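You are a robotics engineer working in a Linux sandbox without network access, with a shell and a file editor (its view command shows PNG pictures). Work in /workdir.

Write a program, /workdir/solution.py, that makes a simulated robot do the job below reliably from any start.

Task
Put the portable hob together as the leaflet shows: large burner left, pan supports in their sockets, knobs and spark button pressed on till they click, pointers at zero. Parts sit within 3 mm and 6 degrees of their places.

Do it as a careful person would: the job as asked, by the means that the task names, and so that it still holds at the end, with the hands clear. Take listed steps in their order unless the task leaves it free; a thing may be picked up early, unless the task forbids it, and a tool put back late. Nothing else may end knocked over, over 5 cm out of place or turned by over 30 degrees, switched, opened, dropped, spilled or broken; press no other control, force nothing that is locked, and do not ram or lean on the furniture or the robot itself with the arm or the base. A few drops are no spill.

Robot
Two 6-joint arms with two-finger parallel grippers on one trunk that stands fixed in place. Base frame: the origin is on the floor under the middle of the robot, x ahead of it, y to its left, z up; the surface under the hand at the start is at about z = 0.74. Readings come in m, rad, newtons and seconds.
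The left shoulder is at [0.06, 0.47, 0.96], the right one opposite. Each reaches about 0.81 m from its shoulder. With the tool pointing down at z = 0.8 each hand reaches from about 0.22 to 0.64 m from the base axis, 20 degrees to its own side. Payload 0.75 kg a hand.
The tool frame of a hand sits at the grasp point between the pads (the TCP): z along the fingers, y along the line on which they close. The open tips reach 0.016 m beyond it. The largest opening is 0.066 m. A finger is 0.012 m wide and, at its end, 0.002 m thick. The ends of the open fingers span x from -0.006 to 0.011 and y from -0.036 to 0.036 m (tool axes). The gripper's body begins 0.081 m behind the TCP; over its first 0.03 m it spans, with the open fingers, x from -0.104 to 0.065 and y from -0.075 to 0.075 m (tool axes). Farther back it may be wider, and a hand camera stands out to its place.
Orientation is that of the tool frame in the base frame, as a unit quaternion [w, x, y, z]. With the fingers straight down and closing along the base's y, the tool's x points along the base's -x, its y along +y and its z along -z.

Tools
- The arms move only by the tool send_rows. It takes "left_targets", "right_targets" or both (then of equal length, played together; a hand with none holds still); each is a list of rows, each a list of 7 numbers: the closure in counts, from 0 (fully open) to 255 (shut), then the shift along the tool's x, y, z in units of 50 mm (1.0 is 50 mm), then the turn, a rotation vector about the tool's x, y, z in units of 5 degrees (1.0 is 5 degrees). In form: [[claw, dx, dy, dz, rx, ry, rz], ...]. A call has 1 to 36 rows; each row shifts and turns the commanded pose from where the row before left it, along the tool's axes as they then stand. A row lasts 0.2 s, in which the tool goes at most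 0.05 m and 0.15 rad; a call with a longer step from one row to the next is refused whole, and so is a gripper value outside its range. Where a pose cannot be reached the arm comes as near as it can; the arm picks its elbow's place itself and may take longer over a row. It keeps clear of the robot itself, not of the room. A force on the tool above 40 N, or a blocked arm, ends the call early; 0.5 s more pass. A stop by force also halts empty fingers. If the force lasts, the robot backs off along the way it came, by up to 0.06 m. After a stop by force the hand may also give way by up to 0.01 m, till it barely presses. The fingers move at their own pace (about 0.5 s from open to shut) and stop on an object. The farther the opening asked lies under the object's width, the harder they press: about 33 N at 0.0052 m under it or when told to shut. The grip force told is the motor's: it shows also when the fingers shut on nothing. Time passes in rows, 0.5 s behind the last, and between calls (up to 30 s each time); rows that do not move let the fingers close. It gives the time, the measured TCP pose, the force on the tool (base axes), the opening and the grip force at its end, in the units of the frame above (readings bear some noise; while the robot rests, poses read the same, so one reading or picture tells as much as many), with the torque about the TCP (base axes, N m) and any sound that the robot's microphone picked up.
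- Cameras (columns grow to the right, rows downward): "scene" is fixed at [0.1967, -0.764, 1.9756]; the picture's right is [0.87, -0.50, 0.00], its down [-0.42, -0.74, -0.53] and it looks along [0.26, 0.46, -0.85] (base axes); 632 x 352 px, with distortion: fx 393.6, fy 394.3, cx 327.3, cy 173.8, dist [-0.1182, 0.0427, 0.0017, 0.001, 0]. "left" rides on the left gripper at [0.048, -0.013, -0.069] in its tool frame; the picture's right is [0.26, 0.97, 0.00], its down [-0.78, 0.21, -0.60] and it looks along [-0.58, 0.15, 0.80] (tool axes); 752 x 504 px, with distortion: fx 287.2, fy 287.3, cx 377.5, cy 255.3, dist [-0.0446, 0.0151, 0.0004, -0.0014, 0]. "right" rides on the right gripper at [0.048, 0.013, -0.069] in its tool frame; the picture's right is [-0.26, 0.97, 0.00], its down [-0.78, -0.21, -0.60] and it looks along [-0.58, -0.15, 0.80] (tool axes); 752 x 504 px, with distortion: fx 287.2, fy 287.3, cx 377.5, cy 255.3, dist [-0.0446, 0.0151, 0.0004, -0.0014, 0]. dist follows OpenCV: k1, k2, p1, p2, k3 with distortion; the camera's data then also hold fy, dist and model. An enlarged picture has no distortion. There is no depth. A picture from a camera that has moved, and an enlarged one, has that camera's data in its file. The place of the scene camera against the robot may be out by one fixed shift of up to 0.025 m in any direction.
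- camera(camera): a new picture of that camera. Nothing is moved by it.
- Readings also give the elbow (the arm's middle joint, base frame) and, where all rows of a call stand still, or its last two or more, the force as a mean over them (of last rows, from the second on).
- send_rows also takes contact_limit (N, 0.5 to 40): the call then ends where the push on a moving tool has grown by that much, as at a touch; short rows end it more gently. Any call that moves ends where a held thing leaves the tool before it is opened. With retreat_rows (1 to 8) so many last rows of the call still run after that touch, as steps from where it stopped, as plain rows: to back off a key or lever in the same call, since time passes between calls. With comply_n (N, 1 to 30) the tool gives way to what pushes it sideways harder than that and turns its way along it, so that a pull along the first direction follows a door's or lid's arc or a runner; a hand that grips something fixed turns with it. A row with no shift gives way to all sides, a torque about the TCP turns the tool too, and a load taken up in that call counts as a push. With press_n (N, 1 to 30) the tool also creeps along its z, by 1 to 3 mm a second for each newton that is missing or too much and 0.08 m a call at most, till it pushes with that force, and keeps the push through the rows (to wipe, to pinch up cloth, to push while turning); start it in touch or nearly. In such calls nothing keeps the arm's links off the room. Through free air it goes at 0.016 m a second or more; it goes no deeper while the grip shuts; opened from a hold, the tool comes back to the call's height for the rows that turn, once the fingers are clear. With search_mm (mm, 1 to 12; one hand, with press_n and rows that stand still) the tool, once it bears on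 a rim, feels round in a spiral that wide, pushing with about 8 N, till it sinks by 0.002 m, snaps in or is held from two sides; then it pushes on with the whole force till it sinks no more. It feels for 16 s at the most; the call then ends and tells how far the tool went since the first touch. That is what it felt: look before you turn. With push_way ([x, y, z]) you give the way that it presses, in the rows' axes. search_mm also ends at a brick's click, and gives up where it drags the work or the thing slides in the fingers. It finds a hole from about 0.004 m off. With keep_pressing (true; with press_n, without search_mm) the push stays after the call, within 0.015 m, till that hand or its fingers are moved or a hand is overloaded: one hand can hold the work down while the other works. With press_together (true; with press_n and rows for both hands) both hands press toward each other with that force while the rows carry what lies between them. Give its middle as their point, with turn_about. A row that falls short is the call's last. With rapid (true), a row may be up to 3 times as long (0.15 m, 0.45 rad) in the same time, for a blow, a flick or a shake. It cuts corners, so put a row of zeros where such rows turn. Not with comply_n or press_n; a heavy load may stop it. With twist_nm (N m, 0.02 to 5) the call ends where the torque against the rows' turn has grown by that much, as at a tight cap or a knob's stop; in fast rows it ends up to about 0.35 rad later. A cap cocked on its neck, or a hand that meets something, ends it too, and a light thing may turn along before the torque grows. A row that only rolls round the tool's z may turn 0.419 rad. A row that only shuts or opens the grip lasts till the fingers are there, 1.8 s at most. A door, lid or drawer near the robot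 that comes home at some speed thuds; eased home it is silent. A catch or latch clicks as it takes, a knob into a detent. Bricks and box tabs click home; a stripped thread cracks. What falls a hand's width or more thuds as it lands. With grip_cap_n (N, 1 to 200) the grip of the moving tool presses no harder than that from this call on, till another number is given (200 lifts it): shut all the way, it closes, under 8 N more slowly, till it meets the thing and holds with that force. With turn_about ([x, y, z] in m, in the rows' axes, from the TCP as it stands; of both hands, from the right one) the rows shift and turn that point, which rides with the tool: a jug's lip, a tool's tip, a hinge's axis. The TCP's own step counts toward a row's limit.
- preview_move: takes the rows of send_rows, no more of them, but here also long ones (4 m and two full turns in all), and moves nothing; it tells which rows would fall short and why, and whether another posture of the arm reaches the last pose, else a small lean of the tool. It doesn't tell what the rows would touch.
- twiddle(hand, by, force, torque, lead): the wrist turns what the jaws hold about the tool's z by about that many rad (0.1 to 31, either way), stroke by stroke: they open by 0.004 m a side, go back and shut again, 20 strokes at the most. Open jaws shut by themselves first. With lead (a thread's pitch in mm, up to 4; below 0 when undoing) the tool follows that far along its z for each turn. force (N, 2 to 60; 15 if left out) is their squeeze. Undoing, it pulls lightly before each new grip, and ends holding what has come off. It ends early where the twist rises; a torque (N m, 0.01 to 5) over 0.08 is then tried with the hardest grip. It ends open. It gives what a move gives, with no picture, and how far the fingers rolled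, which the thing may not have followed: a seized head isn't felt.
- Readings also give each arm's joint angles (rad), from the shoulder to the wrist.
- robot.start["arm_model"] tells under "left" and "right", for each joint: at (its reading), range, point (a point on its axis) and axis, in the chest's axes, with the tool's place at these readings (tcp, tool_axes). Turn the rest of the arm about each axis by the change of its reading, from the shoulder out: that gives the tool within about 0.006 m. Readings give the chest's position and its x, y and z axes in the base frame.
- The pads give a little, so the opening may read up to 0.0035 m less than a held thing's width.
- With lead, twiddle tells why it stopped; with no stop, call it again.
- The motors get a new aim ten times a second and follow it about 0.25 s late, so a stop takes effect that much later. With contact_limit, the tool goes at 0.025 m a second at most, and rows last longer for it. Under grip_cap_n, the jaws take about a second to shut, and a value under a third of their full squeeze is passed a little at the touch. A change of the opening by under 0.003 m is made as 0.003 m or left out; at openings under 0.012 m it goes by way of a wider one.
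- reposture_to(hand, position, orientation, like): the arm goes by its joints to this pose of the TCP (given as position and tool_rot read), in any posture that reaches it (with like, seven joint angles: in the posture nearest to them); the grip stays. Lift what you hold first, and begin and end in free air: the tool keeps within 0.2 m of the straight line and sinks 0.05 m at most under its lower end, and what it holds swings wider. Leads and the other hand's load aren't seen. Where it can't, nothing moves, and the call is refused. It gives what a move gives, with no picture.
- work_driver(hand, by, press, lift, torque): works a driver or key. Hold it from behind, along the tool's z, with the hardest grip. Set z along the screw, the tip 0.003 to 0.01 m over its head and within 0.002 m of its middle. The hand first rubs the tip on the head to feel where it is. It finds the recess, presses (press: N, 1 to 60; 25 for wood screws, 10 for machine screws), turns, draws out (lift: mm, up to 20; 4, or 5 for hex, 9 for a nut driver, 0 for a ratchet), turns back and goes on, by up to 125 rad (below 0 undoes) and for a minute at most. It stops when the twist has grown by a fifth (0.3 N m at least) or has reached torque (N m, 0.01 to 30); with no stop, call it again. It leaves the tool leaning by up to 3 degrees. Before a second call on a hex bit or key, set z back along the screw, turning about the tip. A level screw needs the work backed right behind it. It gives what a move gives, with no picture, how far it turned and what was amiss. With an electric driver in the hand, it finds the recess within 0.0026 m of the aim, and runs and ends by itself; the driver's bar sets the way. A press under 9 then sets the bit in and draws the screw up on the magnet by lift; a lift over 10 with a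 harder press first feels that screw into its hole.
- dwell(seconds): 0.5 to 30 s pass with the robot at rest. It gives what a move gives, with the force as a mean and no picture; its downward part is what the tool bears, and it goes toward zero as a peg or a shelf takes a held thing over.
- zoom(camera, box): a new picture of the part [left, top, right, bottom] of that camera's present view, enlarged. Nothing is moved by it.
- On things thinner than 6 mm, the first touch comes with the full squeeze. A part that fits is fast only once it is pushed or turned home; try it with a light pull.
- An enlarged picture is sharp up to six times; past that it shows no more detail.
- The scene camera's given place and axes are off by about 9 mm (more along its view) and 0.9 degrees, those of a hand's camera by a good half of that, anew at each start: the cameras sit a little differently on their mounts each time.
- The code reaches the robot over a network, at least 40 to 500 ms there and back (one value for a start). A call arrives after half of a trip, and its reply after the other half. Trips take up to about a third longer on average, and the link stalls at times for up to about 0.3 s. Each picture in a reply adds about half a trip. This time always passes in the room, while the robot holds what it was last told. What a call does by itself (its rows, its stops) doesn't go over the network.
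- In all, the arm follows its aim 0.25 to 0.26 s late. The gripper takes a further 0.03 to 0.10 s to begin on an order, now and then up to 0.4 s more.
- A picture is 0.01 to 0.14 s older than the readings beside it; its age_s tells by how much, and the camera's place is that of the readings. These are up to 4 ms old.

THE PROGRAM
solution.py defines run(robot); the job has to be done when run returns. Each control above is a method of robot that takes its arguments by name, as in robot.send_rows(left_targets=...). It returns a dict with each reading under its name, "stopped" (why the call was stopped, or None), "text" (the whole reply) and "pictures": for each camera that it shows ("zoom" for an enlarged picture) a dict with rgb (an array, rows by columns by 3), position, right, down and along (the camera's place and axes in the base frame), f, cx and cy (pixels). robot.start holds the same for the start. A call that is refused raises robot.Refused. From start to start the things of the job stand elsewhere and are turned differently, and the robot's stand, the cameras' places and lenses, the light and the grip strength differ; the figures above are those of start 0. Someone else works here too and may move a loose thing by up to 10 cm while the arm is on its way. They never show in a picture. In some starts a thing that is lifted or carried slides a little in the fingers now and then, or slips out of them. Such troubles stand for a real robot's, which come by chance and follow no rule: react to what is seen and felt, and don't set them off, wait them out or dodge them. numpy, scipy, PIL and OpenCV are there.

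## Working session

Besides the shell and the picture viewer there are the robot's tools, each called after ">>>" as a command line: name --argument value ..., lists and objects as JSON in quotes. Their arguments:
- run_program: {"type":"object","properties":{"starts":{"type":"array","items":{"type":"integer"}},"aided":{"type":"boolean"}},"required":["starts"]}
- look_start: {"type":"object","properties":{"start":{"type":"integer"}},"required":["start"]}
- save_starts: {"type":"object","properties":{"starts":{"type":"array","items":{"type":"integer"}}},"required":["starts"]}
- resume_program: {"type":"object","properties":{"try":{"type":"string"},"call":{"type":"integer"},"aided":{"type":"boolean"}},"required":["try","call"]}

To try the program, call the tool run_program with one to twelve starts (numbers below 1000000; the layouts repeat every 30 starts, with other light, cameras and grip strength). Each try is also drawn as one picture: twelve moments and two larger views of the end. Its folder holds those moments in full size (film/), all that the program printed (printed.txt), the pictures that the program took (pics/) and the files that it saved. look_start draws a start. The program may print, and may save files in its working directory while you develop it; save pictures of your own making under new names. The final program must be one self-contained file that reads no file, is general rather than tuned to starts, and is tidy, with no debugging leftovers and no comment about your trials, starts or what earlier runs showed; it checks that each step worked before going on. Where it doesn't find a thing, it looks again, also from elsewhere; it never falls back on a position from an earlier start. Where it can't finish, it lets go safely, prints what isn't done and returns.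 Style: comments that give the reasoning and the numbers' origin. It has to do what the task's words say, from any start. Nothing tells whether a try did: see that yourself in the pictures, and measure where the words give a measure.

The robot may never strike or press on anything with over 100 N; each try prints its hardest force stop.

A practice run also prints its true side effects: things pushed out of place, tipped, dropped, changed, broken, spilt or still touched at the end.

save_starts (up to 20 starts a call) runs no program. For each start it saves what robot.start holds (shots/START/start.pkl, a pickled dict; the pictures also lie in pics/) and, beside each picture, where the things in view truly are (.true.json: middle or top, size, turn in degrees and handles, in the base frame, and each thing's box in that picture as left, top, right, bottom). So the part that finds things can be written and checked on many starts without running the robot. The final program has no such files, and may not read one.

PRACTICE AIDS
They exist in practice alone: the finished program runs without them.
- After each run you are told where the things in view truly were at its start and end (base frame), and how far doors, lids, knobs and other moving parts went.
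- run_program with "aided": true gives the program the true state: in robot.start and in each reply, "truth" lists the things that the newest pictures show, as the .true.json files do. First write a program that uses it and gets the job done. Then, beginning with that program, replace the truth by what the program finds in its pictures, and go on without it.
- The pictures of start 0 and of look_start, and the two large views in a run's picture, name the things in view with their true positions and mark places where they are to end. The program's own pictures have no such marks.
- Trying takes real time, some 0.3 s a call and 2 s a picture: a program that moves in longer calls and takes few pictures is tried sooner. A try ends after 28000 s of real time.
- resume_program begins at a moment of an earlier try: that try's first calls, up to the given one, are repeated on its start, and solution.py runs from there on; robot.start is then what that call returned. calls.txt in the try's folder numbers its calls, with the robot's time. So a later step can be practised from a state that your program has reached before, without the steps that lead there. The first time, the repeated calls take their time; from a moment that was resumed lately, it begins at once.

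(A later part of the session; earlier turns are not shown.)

```bash
cd /workdir && cat src/c_hob.py src/c_parts.py src/d_hand.py
```

```text
# ---------------------------------------------------------------- the hob
# Its frame lies on its top, midway between the burners, x to the back and y to the left.
# All sizes of the hob and its parts were measured in enlarged pictures.

TABLE = 740.0            # height of the work surface, from the robot's description
BOARD = TABLE + 8        # the boards that the parts lie on
HOB_TOP = TABLE + 57
LEFT, RIGHT = 90.0, -90.0          # y of the burners and of their knobs
SOCKET = 48.1                      # the sockets lie this far from a burner in x and in y
SPINDLE_X = -120.0
SOCKETS = [(x, y + dy) for y in (LEFT, RIGHT) for x in (SOCKET, -SOCKET) for dy in (SOCKET, -SOCKET)]
HOB_MIDDLE, HOB_HALF = np.array([-23, 0, -30]), np.array([129, 185, 30])           # its body
HOB_COLUMNS = np.array([(0, y, 19, 16) for y in (LEFT, RIGHT)] + [(x, y, 7, 6.5) for x, y in SOCKETS]
                       + [(SPINDLE_X, y, 3, 12) for y in (LEFT, 0, RIGHT)])         # x, y, radius, height
LEAFLET_X = 135.0                  # the foot of the leaflet is at least this far back
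DARK_SPOTS = np.array(SOCKETS + [(-89.7, y) for y in (LEFT, RIGHT)])             # sockets and printed zeros
RED_SPOTS = np.array([(x, y + dy) for y in (LEFT, RIGHT) for x, dy in ((-117.2, 27.15), (-143, 0))])


def on_table(hob):
    """The hob's pose with the height and the level that the table gives it."""
    return shift(hob[0, 3], hob[1, 3], HOB_TOP) @ turn(2, yaw_of(hob))


def over_hob(X):
    """Which points, given in the hob's frame, lie over its top."""
    return np.all(np.abs(X - HOB_MIDDLE)[..., :2] < HOB_HALF[:2], axis=-1)


def hob_marks():
    """The printed zero and the two red flames round each spindle."""
    a = np.arange(20) * np.pi / 10
    rounded = np.c_[np.cos(a), np.sin(a)]
    rounded = np.sign(rounded) * np.abs(rounded) ** (2 / 2.6) * [6.25, 4.13]     # a superellipse
    marks = []
    for y in (LEFT, RIGHT):
        marks.append(polygon(rounded + [-89.7, y + 0.4], 0, 1, 1))
        for dy, tip, widest, end, half in ((27.15, -107.9, -119.9, -123.7, 4.4), (0.05, -137.2, -144.4, -147.1, 2.23)):
            marks.append(polygon([(tip, y + dy), (widest, y + dy + half), (end, y + dy), (widest, y + dy - half)], 0, 1))
    return np.vstack(marks)


HOB_MARKS = hob_marks()


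def hob_outline(eye):
    bosses = [circle(17.5, 15.8, 0, 32, (0, y)) for y in (LEFT, RIGHT)]
    return np.vstack([HOB_MARKS] + bosses + [drum(6.95, 0, 6.45, eye, 1, 32, centre) for centre in SOCKETS])


def spots_on_white(view):
    """The pixels of small dark and of small red spots on a white ground."""
    grey = view.rgb.mean(axis=2)
    ground = cv2.morphologyEx(cv2.GaussianBlur(grey, (0, 0), 1), cv2.MORPH_CLOSE, np.ones((61, 61)))
    red, green = view.rgb[..., 0], view.rgb[..., 1]
    is_red = (red - green > 0.25 * ground) & (red > 1.5 * green)
    kinds = []
    for mask in ((grey < 0.55 * ground) & ~is_red, is_red):
        _, _, stats, middles = cv2.connectedComponentsWithStats(ndimage.binary_fill_holes(mask).astype(np.uint8))
        spots = []
        for (_, _, width, height, area), middle in zip(stats[1:], middles[1:]):
            if 10 <= area <= 4000 and area > 0.3 * width * height:
                round_it = middle + ring_points(0.5 * max(width, height) + 4, 0, 16)[:, :2]
                colour = np.median(view.sample(round_it), axis=0)
                if colour.min() > max(0.75 * colour.max(), 70):
                    spots.append(middle)
        kinds.append(np.array(spots).reshape(-1, 2))
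    return kinds


def find_hob(view):
    """The hob's pose from its pattern of spots, wherever it stands and with a camera some degrees off."""
    dark, red = spots_on_white(view)
    pixels = np.vstack([dark, red])
    if len(pixels) < 6:
        return None
    seen = view.on_level(pixels, HOB_TOP)[:, :2] @ [1, 1j]
    model = np.vstack([DARK_SPOTS, RED_SPOTS]) @ [1, 1j]
    other_kind = (np.arange(len(model)) < len(DARK_SPOTS))[:, None] != (np.arange(len(seen)) < len(dark))
    # Two pairs of spots fix a turn, a shift and a scale; the other spots vote.
    m, s = np.nonzero(~other_kind)
    i, j = np.triu_indices(len(m), 1)
    apart = np.abs(model[m[j]] - model[m[i]]) > 80
    i, j = i[apart], j[apart]
    factor = (seen[s[j]] - seen[s[i]]) / (model[m[j]] - model[m[i]])
    likely = (np.abs(np.abs(factor) - 1) < 0.25) & (factor.real > 0)       # the knobs face the robot
    if not likely.any():
        return None
    factor, origin = factor[likely], (seen[s[i]] - factor * model[m[i]])[likely]
    misses = np.abs((origin[:, None] + factor[:, None] * model)[..., None] - seen) + 1e3 * other_kind
    best = np.argmax(np.maximum(0, 1 - (misses.min(axis=2) / 14) ** 2).sum(axis=1))
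    hit = misses[best].min(axis=1) < 14
    if hit.sum() < 6:
        return None
    spots = np.c_[model.real, model.imag, 3.0 * (np.arange(len(model)) < len(SOCKETS))][hit]
    pixels = pixels[misses[best].argmin(axis=1)][hit]
    start = shift(origin[best].real, origin[best].imag, HOB_TOP) @ turn(2, np.angle(factor[best]))
    sigma = np.array([0.1, 0.1, 0.3, 50, 50, 30])

    def errors(x):
        return np.r_[(view.project(apply(start @ pose_of(x), spots)) - pixels).ravel(), x / sigma]

    rough = start @ pose_of(least_squares(errors, np.zeros(6), loss='soft_l1', x_scale=sigma).x)
    fit = Fit(view, hob_outline, rough, sigma, search=False)
    return fit if fit.support > 0.5 and fit.count > 80 else None


# ---------------------------------------------------------------- the parts
# A part's frame lies in the middle of its underside, with z up.

def brightness(colours):
    return float(np.median(colours.max(axis=1))) if len(colours) else np.nan


def tint(colours):
    """The median colour over its strongest channel."""
    colour = np.median(colours, axis=0) + 4 if len(colours) else np.full(3, np.nan)
    return colour / colour.max()


def bar_outline(middle, tangent, width, height, eye):
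    """Both silhouette edges of a dark level bar of rectangular section."""
    side = np.cross(tangent, UP)
    right = np.cross(tangent, eye - middle)
    corner = side * np.sign(np.sum(right * side, axis=1))[:, None] * width / 2 + UP * np.sign(right[:, 2:]) * height / 2
    return np.vstack([np.c_[middle + s * corner, tangent, np.full(len(middle), s)] for s in (1, -1)])


class Kind:
    """A sort of part. The defaults are those of a round one that is pinched across its diameter."""

    symmetry = 0          # 0: round; n: the same after 1/n of a turn
    sharpest = 3.0        # pixels per mm beyond which detail only disturbs the outline
    clicks = False        # whether it is pressed home
    entry = 5.0           # how far above its seat it meets what guides it
    approach = -UP        # the way the fingers come in; None: along their own length

    def __init__(self, radius, height, grip_height):
        self.radius, self.height, self.grip_height = radius, height, grip_height
        self.key = radius, height                 # the circle (radius, z) by which it is first spotted
        self.width = 2 * radius                   # between the fingers when it is held
        self.opening = min(self.width + 14, FULL_OPENING)
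        self.columns = np.array([[0, 0, radius, height]])

    def hides(self, eye, X):
        return hidden_by(prism(self.radius + 1, 0, self.height + 0.5), eye, X)

    def grips(self):
        """Grip poses and their costs: a leaning hand reaches farther, and with its camera on top it sees best."""
        lean, roll = grid(np.arange(10, 49, 3) * DEG, [0, np.pi]).T
        poses = shift(0, 0, self.grip_height) @ leaning(0, lean, roll)
        return poses, np.where(roll > 0, np.abs(lean - 0.4), 1 + 8 * lean)

    def hull(self):
        return np.vstack([ring_points(self.radius, self.height / 2, 12), ring_points(self.radius / 2, 0, 6)])


class Liner(Kind):
    entry, approach = 16.0, None

    def __init__(self):
        super().__init__(57.5, 14.0, 7.5)
        self.key, self.width, self.opening = (56.6, 14.0), 2.0, 10.0

    def outline(self, eye):
        floor = circle(44.7, 2, 0, 64)
        rise = (eye[2] - 2) / np.maximum(np.sum(np.cross(floor[:, 3:6], UP) * (eye - floor[:, :3]), axis=1), 1e-3)
        return np.vstack([circle(57.5, 14, 0, 80), floor[rise > 1.2], circle(19.6, 2, 0, 40)])

    def hides(self, eye, X):
        on_floor = eye + (X - eye) * np.minimum((eye[2] - 2) / (eye[2] - X[:, 2:]), 1)
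        return super().hides(eye, X) & (norm(on_floor[:, :2]) > 19)

    def plausible(self, view, T):
        return tint(view.colours(apply(T, ring_points(33, 2, 24)))).min() > 0.7

    def grips(self):
        """Too wide for the hand, it is taken by its wall, which slopes at 47 degrees, 8 mm down from the rim."""
        return shift(-51.1, 0, self.grip_height) @ leaning(0, 43.3 * DEG, np.array([1, -1]) * np.pi / 2), np.zeros(2)

    def hull(self):
        return np.vstack([ring_points(57.5, 12, 24), ring_points(45, 0, 24), ring_points(25, 0, 8)])


class Head(Kind):
    entry = 16.0

    def __init__(self, radius):
        super().__init__(radius, 33.0, 26.5)

    def outline(self, eye):
        return np.vstack([circle(self.radius, 33, 0, 64), circle(self.radius - 2.8, 33, 0, 48), circle(8, 27, 1, 32)])

    def plausible(self, view, T):
        floor = view.colours(apply(T, ring_points(12, 27, 12)))
        return tint(floor).min() > 0.7 and brightness(view.colours(apply(T, ring_points(3, 27, 6)))) < 0.75 * brightness(floor)


class Ring(Kind):
    sharpest = 1.3        # blurs away the teeth, which are 1.7 mm deep

    def __init__(self, radius, bore):
        super().__init__(radius, 16.0, 9.0)
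        self.bore, self.key = bore, (radius - 0.8, 16.0)

    def outline(self, eye):
        return np.vstack([circle(self.radius - 0.8, 16, 0, 72), circle(self.bore + 0.8, 16, 0, 48)])

    def plausible(self, view, T):
        red, green, blue = tint(view.colours(apply(T, ring_points((self.radius + self.bore) / 2, 16, 24))))
        return red > 0.95 and green > 0.5 and blue < 0.85 * green


class Cap(Kind):
    def __init__(self, radius):
        super().__init__(radius, 13.0, 7.5)
        self.key = radius, 9.5

    def outline(self, eye):
        return drum(self.radius, 5, 10.5, eye, 1, 96)

    def plausible(self, view, T):
        top = view.colours(apply(T, np.vstack([ring_points(self.radius * k, 12, 12) for k in (0.3, 0.55, 0.8)])))
        round_it = view.colours(apply(T, ring_points(self.radius + 10, 0, 24)))
        return tint(top).min() > 0.7 and brightness(top) < brightness(round_it)


class Support(Kind):
    """Four legs on a circle of 68 mm, a hoop round them, and a prong inward from the top of each."""

    symmetry, entry = 4, 6.5

    def __init__(self):
        super().__init__(71.0, 62.0, 53.0)
        self.key, self.width, self.opening = (68.0, 25.0), 5.0, 18.0
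        prongs = np.vstack([ring_points(r, 62, 4) for r in np.linspace(39, 68, 5)])
        self.columns = np.insert(np.vstack([prongs, ring_points(68, 28, 48)]), 2, 4.0, axis=1)

    def hides(self, eye, X):
        return np.zeros(len(X), bool)          # its bars are thin

    def outline(self, eye):
        hoop = circle(68, 25, 0, 72)
        hoop = hoop[np.abs(hoop[:, :2]).min(axis=1) > 8]
        bars = [bar_outline(hoop[:, :3], hoop[:, 3:6], 6, 6, eye)]
        for out in ring_points(1, 0, 4):
            prong = line(36 * out + 59 * UP, 65 * out + 59 * UP, 0, 8, 0.1)
            bars.append(bar_outline(prong[:, :3], prong[:, 3:6], 5, 6, eye))
            leg = np.vstack([line(68 * out + a * UP, 68 * out + b * UP, 0, 5, 0.1) for a, b in ((1, 20), (30, 54))])
            right = 3 * unit(np.cross(UP, eye - 68 * out))
            if eye[2] < 5 * norm((eye - 68 * out)[:2]):
                bars += [leg + [*(s * right), 0, 0, 0, s] for s in (1, -1)]
        return np.vstack(bars)

    def plausible(self, view, T):
        hoop, inside = (brightness(view.colours(apply(T, ring_points(r, 25, 36)))) for r in (68, 57))
        return hoop < 0.85 * inside

    def grips(self):
        """By a prong, near its inner end, where the weight has the least lever."""
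        lean, roll = grid(np.arange(0, 31, 5) * DEG, [0, np.pi]).T
        return shift(-44, 0, self.grip_height) @ leaning(0, lean, roll), np.abs(lean - 0.3) + 0.5 * (roll == 0)

    def hull(self):
        return np.vstack([ring_points(68, 0, 4), ring_points(70, 22, 24), ring_points(36, 56, 4)])


class Knob(Kind):
    """A round foot with a bar on top; the white pointer lies along x."""

    symmetry, clicks, entry = 1, True, 12.0

    def __init__(self):
        super().__init__(18.0, 27.0, 14.5)
        self.key, self.width, self.opening = (17.0, 7.0), 11.0, 25.0

    def outline(self, eye):
        foot = drum(17.5, 0, 10.5, eye, 1, 72)
        bar = np.array([[1, 0, 0, 18.5], [-1, 0, 0, 16], [0, 1, 0, 6.5], [0, -1, 0, 6.5], [0, 0, 1, 28], [0, 0, -1, -13]])
        pointer = polygon([(4, -1.6), (15.7, -1.6), (15.7, 1.6), (4, 1.6)], 27, -1, 6)
        return np.vstack([foot[~hidden_by(bar, eye, foot[:, :3])], pointer])

    def plausible(self, view, T):
        foot, round_it = (brightness(view.colours(apply(T, ring_points(r, z, 16)))) for r, z in ((11, 12), (28, 0)))
        return foot < 0.7 * round_it

    def grips(self):
        """By the bar, which squares it to the hand, with the fingertips just over the foot."""
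        lean, roll = grid(np.arange(-30, 31, 5) * DEG, [0, np.pi]).T
        return shift(0, 0, self.grip_height + 5 * np.abs(np.sin(lean))) @ leaning(0, lean, roll), 2 * np.abs(lean)


class Button(Kind):
    clicks, entry = True, 12.0

    def __init__(self):
        super().__init__(9.0, 18.0, 9.0)
        self.key = 9.0, 10.0

    def outline(self, eye):
        return drum(9, 0, 16, eye, 0, 48)

    def plausible(self, view, T):
        red, green, blue = tint(view.colours(apply(T, ring_points(3, 14, 8))))
        return red > 0.95 and max(green, blue) < 0.55

    def grips(self):
        lean, roll = grid(np.arange(0, 41, 5) * DEG, [0, np.pi]).T
        return shift(0, 0, self.grip_height) @ leaning(0, lean, roll), lean + 0.5 * (roll == 0)


def locate(view, kind, start, aside, depth=3.0, tilt=0.008):
    """Fit a part that stands about upright; aside, depth and tilt say how well its pose is known."""
    view = view.reduced(kind.sharpest / view.scale(start[:3, 3]))
    return Fit(view, kind.outline, start, [tilt, tilt, 0.05 if kind.symmetry else 1e-4, aside, aside, depth])


def locate_held(view, kind, start, grip):
    """Fit a part in the fingers, where it turns most easily about the line on which they close."""
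    view = view.reduced(kind.sharpest / view.scale(start[:3, 3]))
    return Fit(view, kind.outline, start, [0.05, 0.06, 0.04, 1.5, 1.0, 1.5], about=grip)


def headings(view, kind, T):
    """The pose turned so that a knob's pointer or a support's prongs lie on those in the picture."""
    if not kind.symmetry:
        return T
    mark = np.array([[7, 0, 27], [10, 0, 27], [13, 0, 27]] if kind.symmetry == 1 else
                    np.vstack([ring_points(r, 60, 4) for r in range(40, 68, 4)]), float)
    turned = T @ turn(2, np.arange(0, 2 * np.pi / kind.symmetry, 1.5 * DEG))
    light = view.sample(view.project(apply(turned, mark))).max(axis=-1).mean(axis=-1)
    light = ndimage.gaussian_filter1d(light, 2, mode='wrap')
    return turned[np.argmax(light) if kind.symmetry == 1 else np.argmin(light)]


def spot(view, kind, level):
    """All parts of a kind that stand upright at that level: circles of the right size, then checked closely."""
    radius, height = kind.key
    cell, half = 1.5, 280                # the picture is laid flat on the circle's level, 840 mm square
    steps = cell * np.arange(-half, half)
    plane = grid(view.eye[0] + steps, view.eye[1] + steps, [level + height])
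    pixels = view.project(plane).reshape(2 * half, 2 * half, 2)
    inside = np.all((pixels > 0) & (pixels < view.rgb.shape[1::-1]), axis=-1)
    gy, gx = np.moveaxis(slope_of(view.sample(pixels), 1.5) * inside[..., None], -1, 0)
    doubled = (gx + 1j * gy) ** 2 / (np.hypot(gx, gy) + 1e-6)     # doubling the angle drops the edge's sign
    reach = np.arange(-int(radius / cell) - 4, int(radius / cell) + 5) * cell
    offset = reach[:, None] + 1j * reach
    bands = (radius - 3.5, radius + 3.5) if kind.symmetry == 4 else (radius,)
    kernel = sum(np.exp(-((np.abs(offset) - band) / 1.5) ** 2) for band in bands)
    kernel = kernel / kernel.sum() * np.exp(2j * np.angle(offset))
    score = sum(cv2.filter2D(np.float32(part(doubled)), -1, np.float32(part(kernel))) for part in (np.real, np.imag))
    peaks = np.flatnonzero((score > 0.22) & (score == ndimage.maximum_filter(score, int(radius / cell) | 1)))
    fits = []
    for peak in peaks[np.argsort(-score.ravel()[peaks])][:12]:
        T = shift(plane[peak] - height * UP)
        if kind.plausible(view, T):
            fit = locate(view, kind, headings(view, kind, T), 2.5)
            fit = locate(view, kind, headings(view, kind, fit.pose), 1.5) if kind.symmetry else fit
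            whole = len(kind.outline(apply(inv(fit.pose), view.eye)))
            if fit.support > 0.65 and fit.count > 0.45 * whole and kind.plausible(view, fit.pose):
                fits.append(fit)
    return fits


# ---------------------------------------------------------------- the hand
# The grip frame has the tool's axes; its origin is midway between the very ends of the fingers.

def claw_for(opening):
    return float(np.clip(255 * (1 - opening / FULL_OPENING), 0, 255))


def finger_outline(opening):
    """The edges near both fingertips that the hand's camera sees against the ground."""
    lines = []
    for side in (1, -1):
        front, back = np.array([4.95, side * opening / 2, 0]), np.array([-4.95, side * opening / 2, 0])
        outer = front + [0, side * 2.1, 0]
        chain = [(outer + 24 * np.array([0.203, side * 0.437, -1]), outer), (front, back),
                 (back, back + 30 * np.array([-0.358, side * 0.1, -1]))]
        lines += [line(a, b, side, 16, 0.12) for a, b in chain]
    return np.vstack(lines)


def finger_solids(opening, margin=1.2):
    """Each finger as a wedge, with the block at its root."""
    solids = []
    for side in (1, -1):
        wedge = np.array([[0, 0, 1, 0], [0, -1, -0.1, 0], [0, 1, 0.437, 2.1], [-1, 0, 0.358, 4.95],
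                          [1, 0, 0.37, 4.95], [1, 0.47, 0.41, 5.95]])
        root = np.array([[0, 0, 1, -50], [0, -1, -0.1, 0], [0, 1, 0, 45], [-1, 0, 0, 35], [1, 0, 0.2, 13]])
        for planes in (wedge, root):
            planes = planes.astype(float)
            planes[:, 3] += planes[:, 1] * opening / 2 + margin * norm(planes[:, :3])
            solids.append(planes * [1, side, 1, 1])
    return solids


def in_sight(cameras, X):
    """Which points a camera sees well: from above, and beyond the open fingers or between them."""
    c = apply(inv(cameras), X)
    across, down = np.abs(c[..., 0] / c[..., 2]), c[..., 1] / c[..., 2]
    free = np.where(down < -0.36, (across < 1.1) & (down > -0.76), (across < 0.2) & (down < 0.6))
    return free & (c[..., 2] > 0) & (cameras[:, None, 2, 3] - X[:, 2] > 0.75 * norm(c))
```

```bash
cd /workdir && cat src/e_arm.py
```

```text
# ---------------------------------------------------------------- the arms

class Arm:
    """One arm: its kinematics, the errors of its readings, and moves that allow for its friction.

    Joint angles q are the readings without the dummy third one, signed as on the right arm.
    """

    LIMITS = np.array([[-3.05, -1.81, 0.2, -3.05, 0.0, -3.05], [3.05, 1.22, 3.1, 3.05, 2.19, 3.05]])
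    PLAY = np.array([3, 14, 7, 2.5, 5, 2.5]) / 1000     # half the band in which friction holds a joint
    STIFFNESS = np.array([300, 290, 300, 90, 90, 90])   # N m per rad, from pressing on a firm top
    TIP = np.array([2.0, 0.0, 16.0])     # the fingers' ends in the tool frame, from the robot's description
    # Prior spread of the calibration: joint zeros, sag under gravity, shoulder's place, camera's mount.
    SPREAD = np.r_[0.008, 0.008, 0.008, 0.05, 0.05, 0.07, 0.01, 0.015, 0.02, 0.02, 8, 8, 4, np.full(3, 0.012), np.full(3, 8.0)]

    def __init__(self, robot, side):
        self.robot, self.side = robot, side
        model = robot.start['arm_model'][side]
        points = 1000 * np.array(model['point'])
        self.shoulder = points[1] + [0, 0, 1000 * robot.start['chest position'][2]]
        self.signs = np.array([1, 1, 1, 1, 1, 1] if model['axis'][0][2] > 0 else [-1, 1, 1, -1, 1, -1])
        self.upper, self.fore = norm(points[3] - points[1]), norm(points[5] - points[3])
        self.hand = norm(1000 * np.array(model['tcp']) - points[5])
        rise = points[3] - points[1]
        outward = rise[:2] @ unit(points[5, :2] - points[1, :2])
        self.upright = np.arctan2(rise[2], outward) + model['at'][1]     # the upper arm's slope at q = 0
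        self.read(robot.start)

        picture = robot.start['pictures'][side]
        camera = shift(1000 * np.array(picture['position']))
        camera[:3, :3] = Rotation.from_matrix(np.array([picture[k] for k in ('right', 'down', 'along')]).T).as_matrix()
        self.given_mount = inv(self.forward(self.q)) @ camera
        self.lens = picture['f'], np.array([picture['cx'], picture['cy']]), np.array(picture['rgb'].shape[1::-1])
        self.errors = np.zeros(len(self.SPREAD))
        self.grip_to_camera = shift(-self.TIP) @ self.given_mount
        self.sightings, self.knows_fingertips = [], False

        self.held = None       # the pose in the grip frame of what it holds
        self.command, self.claw = self.q.copy(), 0.0
        self.lag, self.play = np.zeros(6), self.PLAY.copy()

    def read(self, reply):
        self.q = self.signs * np.delete(reply[self.side + '_joint angles'], 2)
        self.opening = 1000 * reply[self.side + '_width']
        self.force = np.array(reply[self.side + '_ft_force'])
        self.reply = reply

    # -- kinematics

    def links(self, q):
        """The frames at the elbow, the wrist and the tool."""
        q = np.moveaxis(q, -1, 0)
        elbow = shift(self.shoulder) @ turn(2, q[0]) @ turn(1, q[1] - self.upright) @ shift(self.upper, 0, 0)
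        wrist = elbow @ turn(1, self.upright + q[2] - np.pi / 2) @ shift(self.fore, 0, 0) @ turn(0, q[3])
        tool = wrist @ turn(1, q[4]) @ turn(0, q[5]) @ shift(self.hand, 0, 0) @ turn(1, np.pi / 2)
        return elbow, wrist, tool

    def forward(self, q):
        return self.links(q)[2]

    def inverse(self, tool):
        """Joint angles (elbow up, wrist bent down) for a tool pose, and by how many mm it is out of reach."""
        wrist = tool[..., :3, 3] - self.hand * tool[..., :3, 2] - self.shoulder
        waist = np.arctan2(wrist[..., 1], wrist[..., 0])
        rise = np.arctan2(wrist[..., 2], norm(wrist[..., :2]))
        a, b = self.upper, self.fore
        span = np.clip(norm(wrist), 150, a + b - 6)       # the last 6 mm would need a straight elbow
        shoulder = self.upright - rise - np.arccos((a * a + span ** 2 - b * b) / (2 * a * span))
        dip = np.arccos((b * b + span ** 2 - a * a) / (2 * b * span)) - rise
        M = turn(1, -dip) @ turn(2, -waist) @ tool @ turn(1, -np.pi / 2)
        q = [waist, shoulder, dip + np.pi / 2 - shoulder, np.arctan2(M[..., 1, 0], -M[..., 2, 0]),
             np.arccos(np.clip(M[..., 0, 0], -1, 1)), np.arctan2(M[..., 0, 1], M[..., 0, 2])]
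        return np.stack(q, -1), np.abs(norm(wrist) - span)

    def bend(self, q, errors):
        """True minus read joint angles: a zero error, and a sag that grows with the hand's lever."""
        elbow, wrist, tool = self.links(q)
        joints = [(elbow[..., :3, 1], self.shoulder), (elbow[..., :3, 1], elbow[..., :3, 3]),
                  (wrist[..., :3, 0], wrist[..., :3, 3]), (wrist[..., :3, 1], wrist[..., :3, 3])]
        levers = [np.cross(tool[..., :3, 3] - place, axis)[..., 2] / 1000 for axis, place in joints]
        sag = errors[6:10] * np.stack(levers, -1)
        return errors[:6] + np.insert(sag, [0, 4], 0, axis=-1)

    def camera_at(self, q, errors=None):
        errors = self.errors if errors is None else errors
        return shift(errors[10:13]) @ self.forward(q + self.bend(q, errors)) @ self.given_mount @ pose_of(errors[13:])

    def grip_at(self, q):
        return self.camera_at(q) @ inv(self.grip_to_camera)

    @property
    def grip(self):
        return self.grip_at(self.q)

    def solve(self, grip):
        """The readings at which the grip frame truly has that pose, and whether the arm can go there."""
        mount = self.given_mount @ pose_of(self.errors[13:])
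        true, short = self.inverse(shift(-self.errors[10:13]) @ grip @ self.grip_to_camera @ inv(mount))
        q = true - self.bend(true - self.errors[:6], self.errors)
        q = true - self.bend(q, self.errors)
        # The wrist's two rolls line up at q[4] = 0 and would swing wildly near there.
        free = np.all((q > self.LIMITS[0] + 0.06) & (q < self.LIMITS[1] - 0.06), axis=-1) & (q[..., 4] > 0.14)
        return q, free & (q[..., 2] > 0.36) & (short < 0.5)

    def raised(self, q, height):
        """The joint angles with the tool that much higher, and drawn in if the arm is too short for that."""
        q = self.inverse(shift(0, 0, height) @ self.forward(q))[0] if height > 0 else q
        return np.clip(q, *self.LIMITS)

    # -- moves

    def send(self, commands, rest=2):
        """Command a list of joint angles, one row each; the rows are steps in the tool's own axes."""
        rows = []
        for command in commands:
            whole = vector_of(inv(self.forward(self.command)) @ self.forward(command))
            count = int(max(norm(whole[3:]) / 45, norm(whole[:3]) / 0.135)) + 1        # within a row's limits
            poses = self.forward(np.linspace(self.command, command, count + 1))
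            rows += [[self.claw, *step[3:] / 50, *step[:3] / (5 * DEG)] for step in vector_of(inv(poses[:-1]) @ poses[1:])]
            self.command = command
        rows = np.array(rows + [[self.claw, 0, 0, 0, 0, 0, 0]] * rest).tolist()
        for first in range(0, len(rows), 36):
            self.read(self.robot.send_rows(**{self.side + '_targets': rows[first:first + 36]}))
            if self.reply['stopped']:
                self.restart()
                return False
        return True

    def follow(self, path, pace=30.0, gain=1.0):
        """Go through a list of joint angles at a pace of so many mm a row.

        Friction holds a joint anywhere within its play, round a middle that the arm's weight puts off
        the command (the lag). So a joint that is to move is commanded ahead by its play, and one that
        is to rest is commanded to the middle. Where the joints end up corrects the lag, by that gain.
        """
        commands, start = [], self.q
        for end in path:
            fine = self.forward(np.linspace(start, end, 9))
            steps = 8 * np.abs(vector_of(inv(fine[:-1]) @ fine[1:]))
            rows = max(norm(steps[:, 3:]).max() / pace, norm(steps[:, :3]).max() / 0.11, np.abs(end - start).max() / 0.15)
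            way = np.sign(end - start) * (np.abs(end - start) > 0.0002)
            commands += list(np.linspace(start, end, int(rows) + 2) + way * self.play - self.lag)
            start = end
        if not self.send(commands):
            return False
        self.lag += gain * np.clip(self.q - start, -0.03, 0.03)
        return True

    def measure_play(self):
        """Rock all joints by more than their play: what they fall short by is the play."""
        middle, swing, ends = self.command, 2.2 * self.PLAY + 0.006, []
        for way in (1, -1, 1, -1):
            self.send([middle + way * swing], rest=1)
            ends.append(self.q)
        self.play = np.clip(swing - np.mean(np.subtract(ends[::2], ends[1::2]), axis=0) / 2, self.PLAY / 3, 2 * self.PLAY)
        self.lag = np.mean(ends, axis=0) - middle

    def rates(self, q, point):
        """Where a point of the grip frame is, and how it moves with each joint (3 x 6)."""
        places = (self.grip_at(q + 1e-4 * np.eye(7, 6, -1)) @ [*point, 1])[:, :3]
        return places[0], (places[1:] - places[0]).T / 1e-4

    def aim(self, point, place):
        """The joint angles that bring a point of the grip frame to a place, with the wrist as it stands."""
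        q = self.q.copy()
        for _ in range(4):
            here, rates = self.rates(q, point)
            q[:3] += np.linalg.solve(rates[:, :3], place - here)
        return q

    def settle(self, point, place, above=0.0, within=0.6):
        """Line a point up so that the shoulder alone lowers it to the place. Returns the miss in mm.

        Each joint that moves adds an error of its own, so only those that have to are moved.
        """
        for attempt in range(8):
            goal = self.aim(point, place)
            here, rates = self.rates(self.q, point)
            drift = rates[:2] - np.outer(rates[:2, 1] / rates[2, 1], rates[2])      # at a steady height
            misses = norm(drift.T) * np.abs(goal - self.q)
            rise = place[2] + above - here[2]
            if attempt == 7 or (norm(misses) < within and abs(rise) < 0.8 + above / 4):
                return norm(misses)
            step = (goal - self.q) * (misses > within / 2)
            rise -= rates[2] @ step
            step[1] = rise / rates[2, 1] * (abs(rise) > 0.5 + above / 6)
            self.follow([self.q + step], gain=0.6)

    def lower(self, point, place, depth):
        """After settle: down to the place by the shoulder alone, and straight on from there."""
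        entry = self.q.copy()
        entry[1] = self.aim(point, place)[1]
        return self.follow([entry, self.aim(point, place - depth * UP)], pace=4.0, gain=0.0)

    def push(self, q, point, force):
        """Bear down from q with so many N: each soft joint is commanded beyond its place by its share of the load."""
        turns = self.rates(q, point)[1].T @ (-force * UP) / 1000 / self.STIFFNESS
        beyond = turns + self.play * np.clip(turns / 0.01, -1, 1)
        return self.send(list(np.linspace(self.command, q + beyond - self.lag, 4)[1:]), rest=3)

    def restart(self):
        """Make the commanded pose known: have the robot take the present pose as its aim."""
        tool = self.forward(self.q)
        x, y, z, w = Rotation.from_matrix(tool[:3, :3]).as_quat()
        self.command = self.q.copy()
        self.read(self.robot.reposture_to(hand=self.side, position=(tool[:3, 3] / 1000).tolist(), orientation=[w, x, y, z],
                                          like=np.insert(self.signs * self.q, 2, 0).tolist()))

    def set_opening(self, opening, rows=4):
        self.claw = claw_for(opening)
        return self.send([], rest=rows)

    # -- pictures

    def look(self, points=None):
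        """A picture that is free of distortion, enlarged as far as it still shows the points."""
        f, centre, size = self.lens
        camera = self.camera_at(self.q)
        low, high = np.zeros(2), size.astype(float)
        if points is not None:
            c = apply(inv(camera), points)
            pixels = np.clip(c[:, :2] / np.maximum(c[:, 2:], 1) * f + centre, 0, size)
            half = size / 2 * np.clip(np.max(np.ptp(pixels, axis=0) / size), 1 / 5, 1)
            middle = np.clip((pixels.min(axis=0) + pixels.max(axis=0)) / 2, half, size - half)
            low, high = middle - half, middle + half
        picture = self.robot.zoom(camera=self.side, box=[int(v) for v in (*low, *high)])['pictures']['zoom']
        return View(picture, camera, [(self.grip, partial(hidden_by, solid)) for solid in finger_solids(self.opening)])

    # -- calibration

    def note_hob(self, fit):
        """Keep a view of the hob for the calibration; the encoders' steps add 0.4 mm and 0.1 degrees of noise."""
        covariance = inv(fit.information + 1e-6 * np.eye(6)) + np.diag([0.0017] * 3 + [0.4] * 3) ** 2
        self.sightings.append((self.q.copy(), inv(fit.view.camera) @ fit.pose, inv(np.linalg.cholesky(covariance))))

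    def calibrate(self, hob, trust):
        """Fit the arm's errors and the hob's place (known to trust mm) to all views of the hob."""
        q, seen, weights = (np.array(column) for column in zip(*self.sightings))
        spread = np.r_[self.SPREAD, trust, trust, trust / 200]

        def placed(x):
            return hob @ shift(x[-3], x[-2], 0) @ turn(2, x[-1])

        def misses(y):
            x = y * spread
            miss = vector_of(inv(self.camera_at(q, x[:-3]) @ seen) @ placed(x))
            return np.r_[np.einsum('nij,nj->ni', weights, miss).ravel(), y]

        x = least_squares(misses, np.r_[self.errors, 0, 0, 0] / spread, loss='soft_l1', f_scale=3).x * spread
        self.errors = x[:-3]
        return placed(x)

    def find_fingertips(self):
        """Measure where the fingertips lie before the camera; wants a bright ground behind them."""
        guess = self.camera_at(self.q) @ inv(self.given_mount @ pose_of(self.errors[13:])) @ shift(self.TIP)
        outline = finger_outline(self.opening)
        view = self.look(apply(guess, np.vstack([outline[:, :3] + [dx, 0, 0] for dx in (-10, 10)])))
        view.blinds = []
        fit = Fit(view, lambda eye: outline, guess, [0.008] * 3 + [5] * 3)
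        if fit.support > 0.8:
            self.grip_to_camera, self.knows_fingertips = inv(fit.pose) @ view.camera, True
```

```bash
cd /workdir && cat src/f_room.py src/g_job.py
```

```text
# ---------------------------------------------------------------- the room, and ways through it

def hand_points(opening):
    """Points on the hand's underside, in the grip frame: fingers, their rail, the camera, the block opposite."""
    back = np.array([0, 3, 6, 10, 15, 21, 28, 36, 45, 55, 66, 78.0])[:, None]
    edges = [((4.95, 0), (0.37, 0.1)), ((-4.95, 0), (-0.36, 0.1)), ((4.95, 2.1), (0.21, 0.44)), ((-4.95, 2.1), (-0.21, 0.44))]
    finger = np.vstack([[x, y + opening / 2, 0] + back * [dx, dy, -1] for (x, y), (dx, dy) in edges])
    rail = grid([-30, 26], np.linspace(-75, 75, 11), [-95])
    camera = grid([38, 63], [-25, 0, 25], [-82, -105])
    block = grid([-67, -87, -106], [-22, 0, 22], [-106, -130])
    wrist = np.vstack([ring_points(40, z, 8) for z in (-170, -220)])
    return np.vstack([finger, finger * [1, -1, 1], rail, camera, block, wrist])


class Part:
    """One piece of the kit: its seat in the hob's frame, and its pose when it was last seen."""

    def __init__(self, name, kind, x, y, z):
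        self.name, self.kind, self.seat = name, kind, shift(x, y, z)
        self.pose, self.fitted = None, False


def kit():
    """The parts in the leaflet's order. Of each pair, the one that may have to change hands comes first."""
    liner, support, knob = Liner(), Support(), Knob()
    return [Part('right drip liner', liner, 0, RIGHT, 0), Part('left drip liner', liner, 0, LEFT, 0),
            Part('small burner head', Head(22), 0, RIGHT, 0), Part('large burner head', Head(29), 0, LEFT, 0),
            Part('large flame ring', Ring(29, 19), 0, LEFT, 28), Part('small flame ring', Ring(22, 12), 0, RIGHT, 28),
            Part('large burner cap', Cap(29), 0, LEFT, 39), Part('small burner cap', Cap(22), 0, RIGHT, 39),
            Part('left pan support', support, 0, LEFT, 0), Part('right pan support', support, 0, RIGHT, 0),
            Part('right knob', knob, SPINDLE_X, RIGHT, 0), Part('spark button', Button(), SPINDLE_X, 0, 0),
            Part('left knob', knob, SPINDLE_X, LEFT, 0)]


class Room:
    """What is known to stand on the table."""

    FAR = 50.0      # clearances are not told apart beyond this

    def __init__(self):
        self.hob = None
        self.parts = kit()

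    def others(self, part):
        return [other for other in self.parts if other is not part and other.pose is not None]

    def clearance(self, X, part=None):
        """How far each point is from everything but that part."""
        if self.hob is None:
            return np.minimum(X[..., 2] - HOB_TOP - 70, self.FAR)
        on_hob = apply(inv(self.hob), X)
        body = np.max(np.abs(on_hob - HOB_MIDDLE) - HOB_HALF, axis=-1)
        leaflet = 0.9 * (LEAFLET_X + 0.45 * (X[..., 2] - TABLE) - on_hob[..., 0])      # it leans back
        floor = BOARD if part is None or part.pose is None else np.clip(part.pose[2, 3], TABLE, BOARD)
        gap = np.minimum.reduce([body, leaflet, X[..., 2] - floor]).clip(max=self.FAR)
        groups = [(other.pose, other.kind.columns) for other in self.others(part)] + [(self.hob, HOB_COLUMNS)]
        for T, columns in groups:
            tops, radii = apply(T, columns[:, [0, 1, 3]]), columns[:, 2]
            near = (X[..., 2] < tops[:, 2].max() + gap) & (norm(X[..., :2] - T[:2, 3]) < (norm(columns[:, :2]) + radii).max() + gap)
            aside = np.abs((X[near][:, :2] @ [1, 1j])[:, None] - tops[:, :2] @ [1, 1j]) - radii
            gap[near] = np.minimum(gap[near], np.maximum(aside, X[near][:, 2:] - tops[:, 2]).min(axis=1))
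        return gap

    def costs(self, arm, grips, part):
        """The joint angles for grip poses at a part, and how awkward each is (infinite: not possible)."""
        q, ok = arm.solve(grips)
        points = hand_points(part.kind.opening)
        margin = 1.5 + 0.05 * norm(points)            # the hand's turn is less certain than its place
        room = np.min(self.clearance(apply(grips[ok], points), part) / margin, axis=-1)
        cost = np.full(ok.shape, np.inf)
        strain = 0.15 / q[ok, 4] + 0.15 / (q[ok, 2] - 0.25) + 0.1 * q[ok, 3] ** 2
        cost[ok] = np.where(room >= 1, 3 / room + strain, np.inf)
        return q, cost

    def plan(self, arm, part, source, goal):
        """The best way for an arm to move a part: its cost, and the grip poses in the part's and the goal's frame."""
        kind = part.kind
        holds, effort = kind.grips()
        steps = kind.symmetry or 72
        turns = turn(2, np.arange(steps) * 2 * np.pi / steps)
        holds = turns @ holds[:, None]
        (q_from, cost_from), (q_to, cost_to) = (self.costs(arm, T @ holds, part) for T in (source, goal))
        total = effort[:, None, None] + cost_from[:, :, None] + cost_to[:, None]
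        total += 0.1 * np.abs(q_from[:, :, None] - q_to[:, None]).max(axis=-1)
        grip, i, j = np.unravel_index(np.argmin(total), total.shape)
        return total[grip, i, j], holds[grip, i], holds[grip, j]

    def stops(self, part):
        """Free places on the hob, in its frame, where a part can be put down and taken anew."""
        kind = part.kind
        if kind.entry > 10 and not kind.clicks:          # it has a hole or a stem: on a burner's boss
            twins = [other for other in self.parts if type(other.kind) is type(kind) and other is not part]
            return [twin.seat for twin in twins if not twin.fitted]
        places = [shift(SPINDLE_X, y, 0) for y in (45, -45, 145, -145)]
        rim = ring_points(kind.radius, 5, 16)
        free = [T for T in places if self.clearance(apply(self.hob @ T, rim), part).min() > 4]
        return [T @ turn(2, yaw) for T in free for yaw in np.arange(0, 360 if kind.symmetry else 1, 20) * DEG]

    def path(self, arm, goal, load=None):
        """Joint angles up, across and down to the goal, no higher than clears the hand and its load."""
        points = hand_points(arm.opening)
        if load is not None:
            points = np.vstack([points, apply(arm.held, load.kind.hull())])
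        ends = np.array([arm.q, goal])
        lowest = apply(arm.grip_at(ends), points)[..., 2].min(axis=1)
        at_ends = self.clearance(apply(arm.grip_at(ends), points), load).min(axis=1)
        wanted = 22.0 if np.abs(goal - arm.q).max() > 0.2 else min(at_ends.min() - 2, 22.0)
        for level in lowest.min() + np.arange(0, 260, 10):
            raised = np.array([arm.raised(q, max(level - z, 0)) for q, z in zip(ends, lowest)])
            if self.clearance(apply(arm.grip_at(np.linspace(*raised, 30)), points), load).min() >= wanted:
                break
        return [q for q, z in zip(raised, lowest) if level > z] + [goal]

    def vantages(self, arm, target, distances, margin=30.0):
        """Joint angles from which the camera sees the target past the fingers, and how steeply it looks down."""
        azimuth, lean, roll, distance = grid(np.arange(-7, 8) * 0.25, np.arange(1, 8) * 0.12,
                                             np.arange(8) * np.pi / 4, distances).T
        grips = leaning(azimuth, lean, roll)
        cameras = grips @ arm.grip_to_camera
        rays = cameras[:, :3, :3] @ unit(np.array([0, -0.42, 1]))
        grips[:, :3, 3] = target - rays * distance[:, None] - cameras[:, :3, 3]
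        q, ok = arm.solve(grips)
        ok &= (rays[:, 2] < -0.7) & (np.abs(q[:, 3]) < 2) & (q[:, 4] > 0.3) & (q[:, 2] > 0.45)
        ok[ok] = self.clearance(apply(grips[ok], hand_points(FULL_OPENING))).min(axis=1) >= margin
        return q[ok], -rays[ok, 2]


# ---------------------------------------------------------------- the job

class Setback(Exception):
    """A step did not work out; the part is looked at afresh and tried again."""


def offset(seat, pose, kind):
    """How far a pose is from a seat: sideways and upward in mm, and turned or tilted in rad."""
    miss = inv(seat) @ pose
    turned = abs(wrap(yaw_of(miss), 2 * np.pi / kind.symmetry)) if kind.symmetry else 0.0
    return norm(miss[:2, 3]), miss[2, 3], max(tilt_of(miss), turned)


class Job:
    def __init__(self, robot):
        self.room = Room()
        self.arms = [Arm(robot, 'right'), Arm(robot, 'left')]
        self.out = list(self.arms)          # the arms that are not parked

    # -- getting about

    def travel(self, arm, goal, load=None):
        """Move an arm, after parking the other: they share the room over the hob."""
        for other in [other for other in self.out if other is not arm]:
            self.park(other)
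        self.out = [arm]
        if not arm.follow(self.room.path(arm, goal, load), pace=42):
            raise Setback('the arm was stopped on its way')

    def park(self, arm):
        home = shift(330, 0.9 * arm.shoulder[1], TABLE + 290) @ leaning(0, 0.1)
        arm.follow(self.room.path(arm, arm.solve(home)[0]), pace=42)
        self.out.remove(arm)

    # -- seeing

    def calibrate(self, arm):
        """Find the hob, and learn from it how far the arm and its camera are from what they read."""
        room, known = self.room, self.room.hob is not None
        targets = [room.hob[:3, 3]] if known else []
        for target in targets + list(grid([500, 400], [-60, 100, -220], [HOB_TOP])):
            q, steepness = room.vantages(arm, target, [260])
            if len(q):
                self.travel(arm, q[np.argmax(5 * steepness - 0.3 * norm(q - arm.q))])
                fit = find_hob(arm.look())
                if fit:
                    break
        else:
            raise Setback('the hob is not to be seen')
        room.hob = room.hob if known else on_table(fit.pose)
        tried = [arm.q]
        for _ in range(12):
            if fit:
                arm.note_hob(fit)
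                room.hob = arm.calibrate(room.hob, 0.01 if known else 50)
            if len(arm.sightings) == 6:
                break
            # Each next view is from the posture least like those before, which tells the errors apart.
            q, _ = room.vantages(arm, apply(room.hob, np.array([-50, 0, 0])), [180, 260], 45)
            novelty = np.min([norm((q - seen) * [3, 3, 3, 1, 2, 1]) for seen in tried], axis=0)
            self.travel(arm, q[np.argmax(novelty - 0.35 * norm(q - arm.q))])
            tried.append(arm.q)
            fit = find_hob(arm.look())
            if fit and not arm.knows_fingertips:
                arm.find_fingertips()
        arm.measure_play()

    def see_hob(self, view, part):
        """The hob as this picture shows it, which cancels what error the arm still has in this posture."""
        view = view.behind([(other.pose, other.kind.hides) for other in self.room.others(None)])
        for aside in (3, 15):
            fit = Fit(view, hob_outline, self.room.hob, [0.006, 0.006, aside / 500, aside, aside, 1.5])
            if fit.support > 0.6 and fit.count > 20:
                self.room.hob = on_table(fit.pose)
                return fit.pose
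        raise Setback('the hob is not where it was')

    def accept(self, part, fit):
        """Take over a new measurement of a part."""
        if fit.support < 0.5 or fit.count < 30:
            part.pose = None
            raise Setback('it is not where it was expected')
        part.pose = fit.pose

    def see_held(self, arm, part, goal):
        """Measure the held part and the hob in one picture. Returns the goal in the base frame."""
        part.pose = arm.grip @ arm.held
        view = arm.look(np.vstack([apply(part.pose, part.kind.hull()), apply(self.room.hob @ goal, ring_points(80, 0, 12))]))
        self.accept(part, locate_held(view, part.kind, part.pose, arm.grip))
        arm.held = inv(arm.grip) @ part.pose
        return self.see_hob(view, part) @ goal

    def take_stock(self, view):
        """Give each part that is missing a place, if the picture shows one of its kind that is not accounted for."""
        room, found = self.room, []
        for kind in {part.kind for part in room.parts if part.pose is None}:
            for level in (BOARD - 2, HOB_TOP):
                for fit in spot(view, kind, level):
                    if over_hob(apply(inv(room.hob), fit.pose[:3, 3])) == (level == HOB_TOP):
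                        found.append((fit.support, kind, fit.pose))
        for _, kind, pose in sorted(found, key=lambda entry: -entry[0]):
            missing = [part for part in room.parts if part.kind is kind and part.pose is None]
            if missing and all(norm(other.pose[:2, 3] - pose[:2, 3]) > 20 for other in room.others(None)):
                missing[0].pose = upright(pose)

    def search(self, wanted, near=None):
        """Look over the table till those parts are found: first near a place, or else beside the hob."""
        room = self.room
        cells = grid(np.arange(-220, 141, 30), np.arange(-540, 541, 30), [0.0])
        beside = ~over_hob(cells)
        cells = apply(room.hob, cells + np.outer(beside, (BOARD - HOB_TOP) * UP))
        apart = norm(cells[:, None] - cells)
        if near is None:
            hope = np.where(beside & (apart[~beside].min(axis=0) < 290) & (np.abs(cells[:, 1] - room.hob[1, 3]) > 200), 1, 0.05)
        else:
            hope = 0.01 + np.exp(-(norm((cells - near)[:, :2]) / 110) ** 2)
        for _ in range(24):
            if all(part.pose is not None for part in wanted):
                break
            nearest = np.argmin([norm(cells - arm.shoulder) for arm in self.arms], axis=0)
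            at_work = np.array([arm in self.out for arm in self.arms])
            best = np.argmax((apart < 100) @ hope * (1 + 2 * at_work[nearest]))
            arm = self.arms[nearest[best]]
            q, _ = room.vantages(arm, cells[best], [260, 320])
            hope[apart[best] < 50] *= 0.5
            if len(q):
                seen = in_sight(arm.camera_at(q), cells)
                choice = np.argmax(seen @ hope * (1 - 0.04 * norm(q - arm.q)))
                hope[seen[choice]] *= 0.15
                arm.claw = 0.0
                self.travel(arm, q[choice])
                self.take_stock(arm.look())

    # -- handling

    def route(self, part):
        """The next move for a part: the arm, the goal in the hob's frame, and the grip there and at the part.

        If no arm can take it straight to its seat, it is first put down where one can.
        """
        room, kind = self.room, part.kind

        def best(source, goal):
            return min(((*room.plan(arm, part, source, room.hob @ goal), arm, goal) for arm in self.arms), key=lambda way: way[0])

        ways = [best(part.pose, part.seat)]
        if ways[0][0] > 7:
            for stop in room.stops(part):
                cost, *way = best(part.pose, stop)
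                if np.isfinite(cost):
                    ways.append((cost + best(room.hob @ stop, part.seat)[0], *way))
        cost, *way = min(ways, key=lambda way: way[0])
        if not np.isfinite(cost):
            raise Setback('no arm can take it to its seat')
        return way

    def pick(self, arm, part, hold):
        kind, planned = part.kind, part.pose[:3, 3]

        def grip(gap):
            """The grip pose, drawn back till the fingertips are that far over the part."""
            T = upright(part.pose) @ hold
            back = -T[:3, 2] if kind.approach is None else -kind.approach
            return T if gap is None else shift(back * (gap + kind.height - kind.grip_height) / back[2]) @ T

        arm.claw = claw_for(kind.opening)
        for gap, span in ((28, 16), (7, 4)):
            self.travel(arm, arm.solve(grip(gap))[0])
            view = arm.look(apply(part.pose, ring_points(kind.radius + span + 12, kind.height / 2, 12)))
            self.accept(part, locate(view, kind, upright(part.pose), span / 2, 2))
            if norm(part.pose[:3, 3] - planned) > 12:
                raise Setback('it has moved')
        for _ in range(3):
            miss = vector_of(inv(grip(7)) @ arm.grip)
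            if abs(miss[4]) < 1.2 and norm(miss[3:]) < 3 and norm(miss[:3]) < 2 * DEG:
                break
            arm.follow([arm.solve(grip(7))[0]], gain=0.6)
        arm.follow([arm.solve(grip(None))[0]], pace=6, gain=0.6)
        arm.settle(np.zeros(3), grip(None)[:3, 3], within=1.0)
        arm.held = inv(arm.grip) @ part.pose
        arm.set_opening(0)
        if not -5 < arm.opening - kind.width < 2:
            raise Setback('the fingers did not close on it')
        self.lift(arm, kind.entry + 8)

    def lift(self, arm, height):
        if not arm.follow([arm.aim(np.zeros(3), arm.grip[:3, 3] + height * UP)], pace=7, gain=0.6):
            raise Setback('the arm was stopped in lifting it')

    def place(self, arm, part, goal):
        """Lower the held part into its goal and see that it is in."""
        kind = part.kind

        def over(seat, gap):
            return arm.solve(shift(0, 0, kind.entry + gap) @ seat @ inv(arm.held))[0]

        self.travel(arm, over(self.room.hob @ goal, 22), part)
        seat = self.see_held(arm, part, goal)
        for _ in range(4):
            for _ in range(3):
                arm.follow([over(seat, 5)], pace=10, gain=0.6)
                seat = self.see_held(arm, part, goal)
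                if offset(seat, part.pose, kind)[2] < 1.5 * DEG:
                    break
            point, entry = arm.held[:3, 3], seat[:3, 3] + kind.entry * UP
            arm.settle(point, entry, above=4)
            arm.lower(point, entry, kind.entry + 1)
            seat = self.see_held(arm, part, goal)
            aside, above, turned = offset(seat, part.pose, kind)
            if aside < 2.5 and above < kind.entry - 2.5:
                return
            self.lift(arm, kind.entry + 5 - above)
        raise Setback('it does not go in')

    def press(self, arm, part):
        start = arm.q
        for force in (8, 16, 24, 31):
            arm.push(start, arm.held[:3, 3], force)
            if 'click' in arm.reply['text']:
                break
        arm.follow([arm.q], gain=0)

    def release(self, arm, part):
        """Open the fingers and draw them back clear of the part."""
        kind = part.kind
        arm.set_opening(kind.opening)
        arm.held = None
        back = -arm.grip[:3, 2] if kind.approach is None else -kind.approach
        rise = kind.height - kind.grip_height + 22
        arm.follow([arm.aim(np.zeros(3), arm.grip[:3, 3] + back * rise / back[2])], pace=8, gain=0.6)

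    def inspect(self, arm, part, goal):
        """How far the part that was let go is from the goal."""
        view = arm.look(apply(self.room.hob @ goal, ring_points(85, 0, 12)))
        self.accept(part, locate(view, part.kind, part.pose, 2, 2, 0.03))
        return offset(self.see_hob(view, part) @ goal, part.pose, part.kind)

    def move(self, part):
        """One leg of a part's way to its seat."""
        start, end, arm, goal = self.route(part)
        self.pick(arm, part, start)
        self.place(arm, part, goal @ end @ inv(start))
        if part.kind.clicks and goal is part.seat:
            self.press(arm, part)
        self.release(arm, part)
        aside, above, turned = self.inspect(arm, part, goal)
        part.fitted = goal is part.seat and aside < 2.2 and abs(above) < 2.2 and turned < 4.5 * DEG

    def prepare(self):
        for arm in self.arms:
            arm.restart()
        for arm in self.arms:
            self.calibrate(arm)
        self.search(self.room.parts)
```

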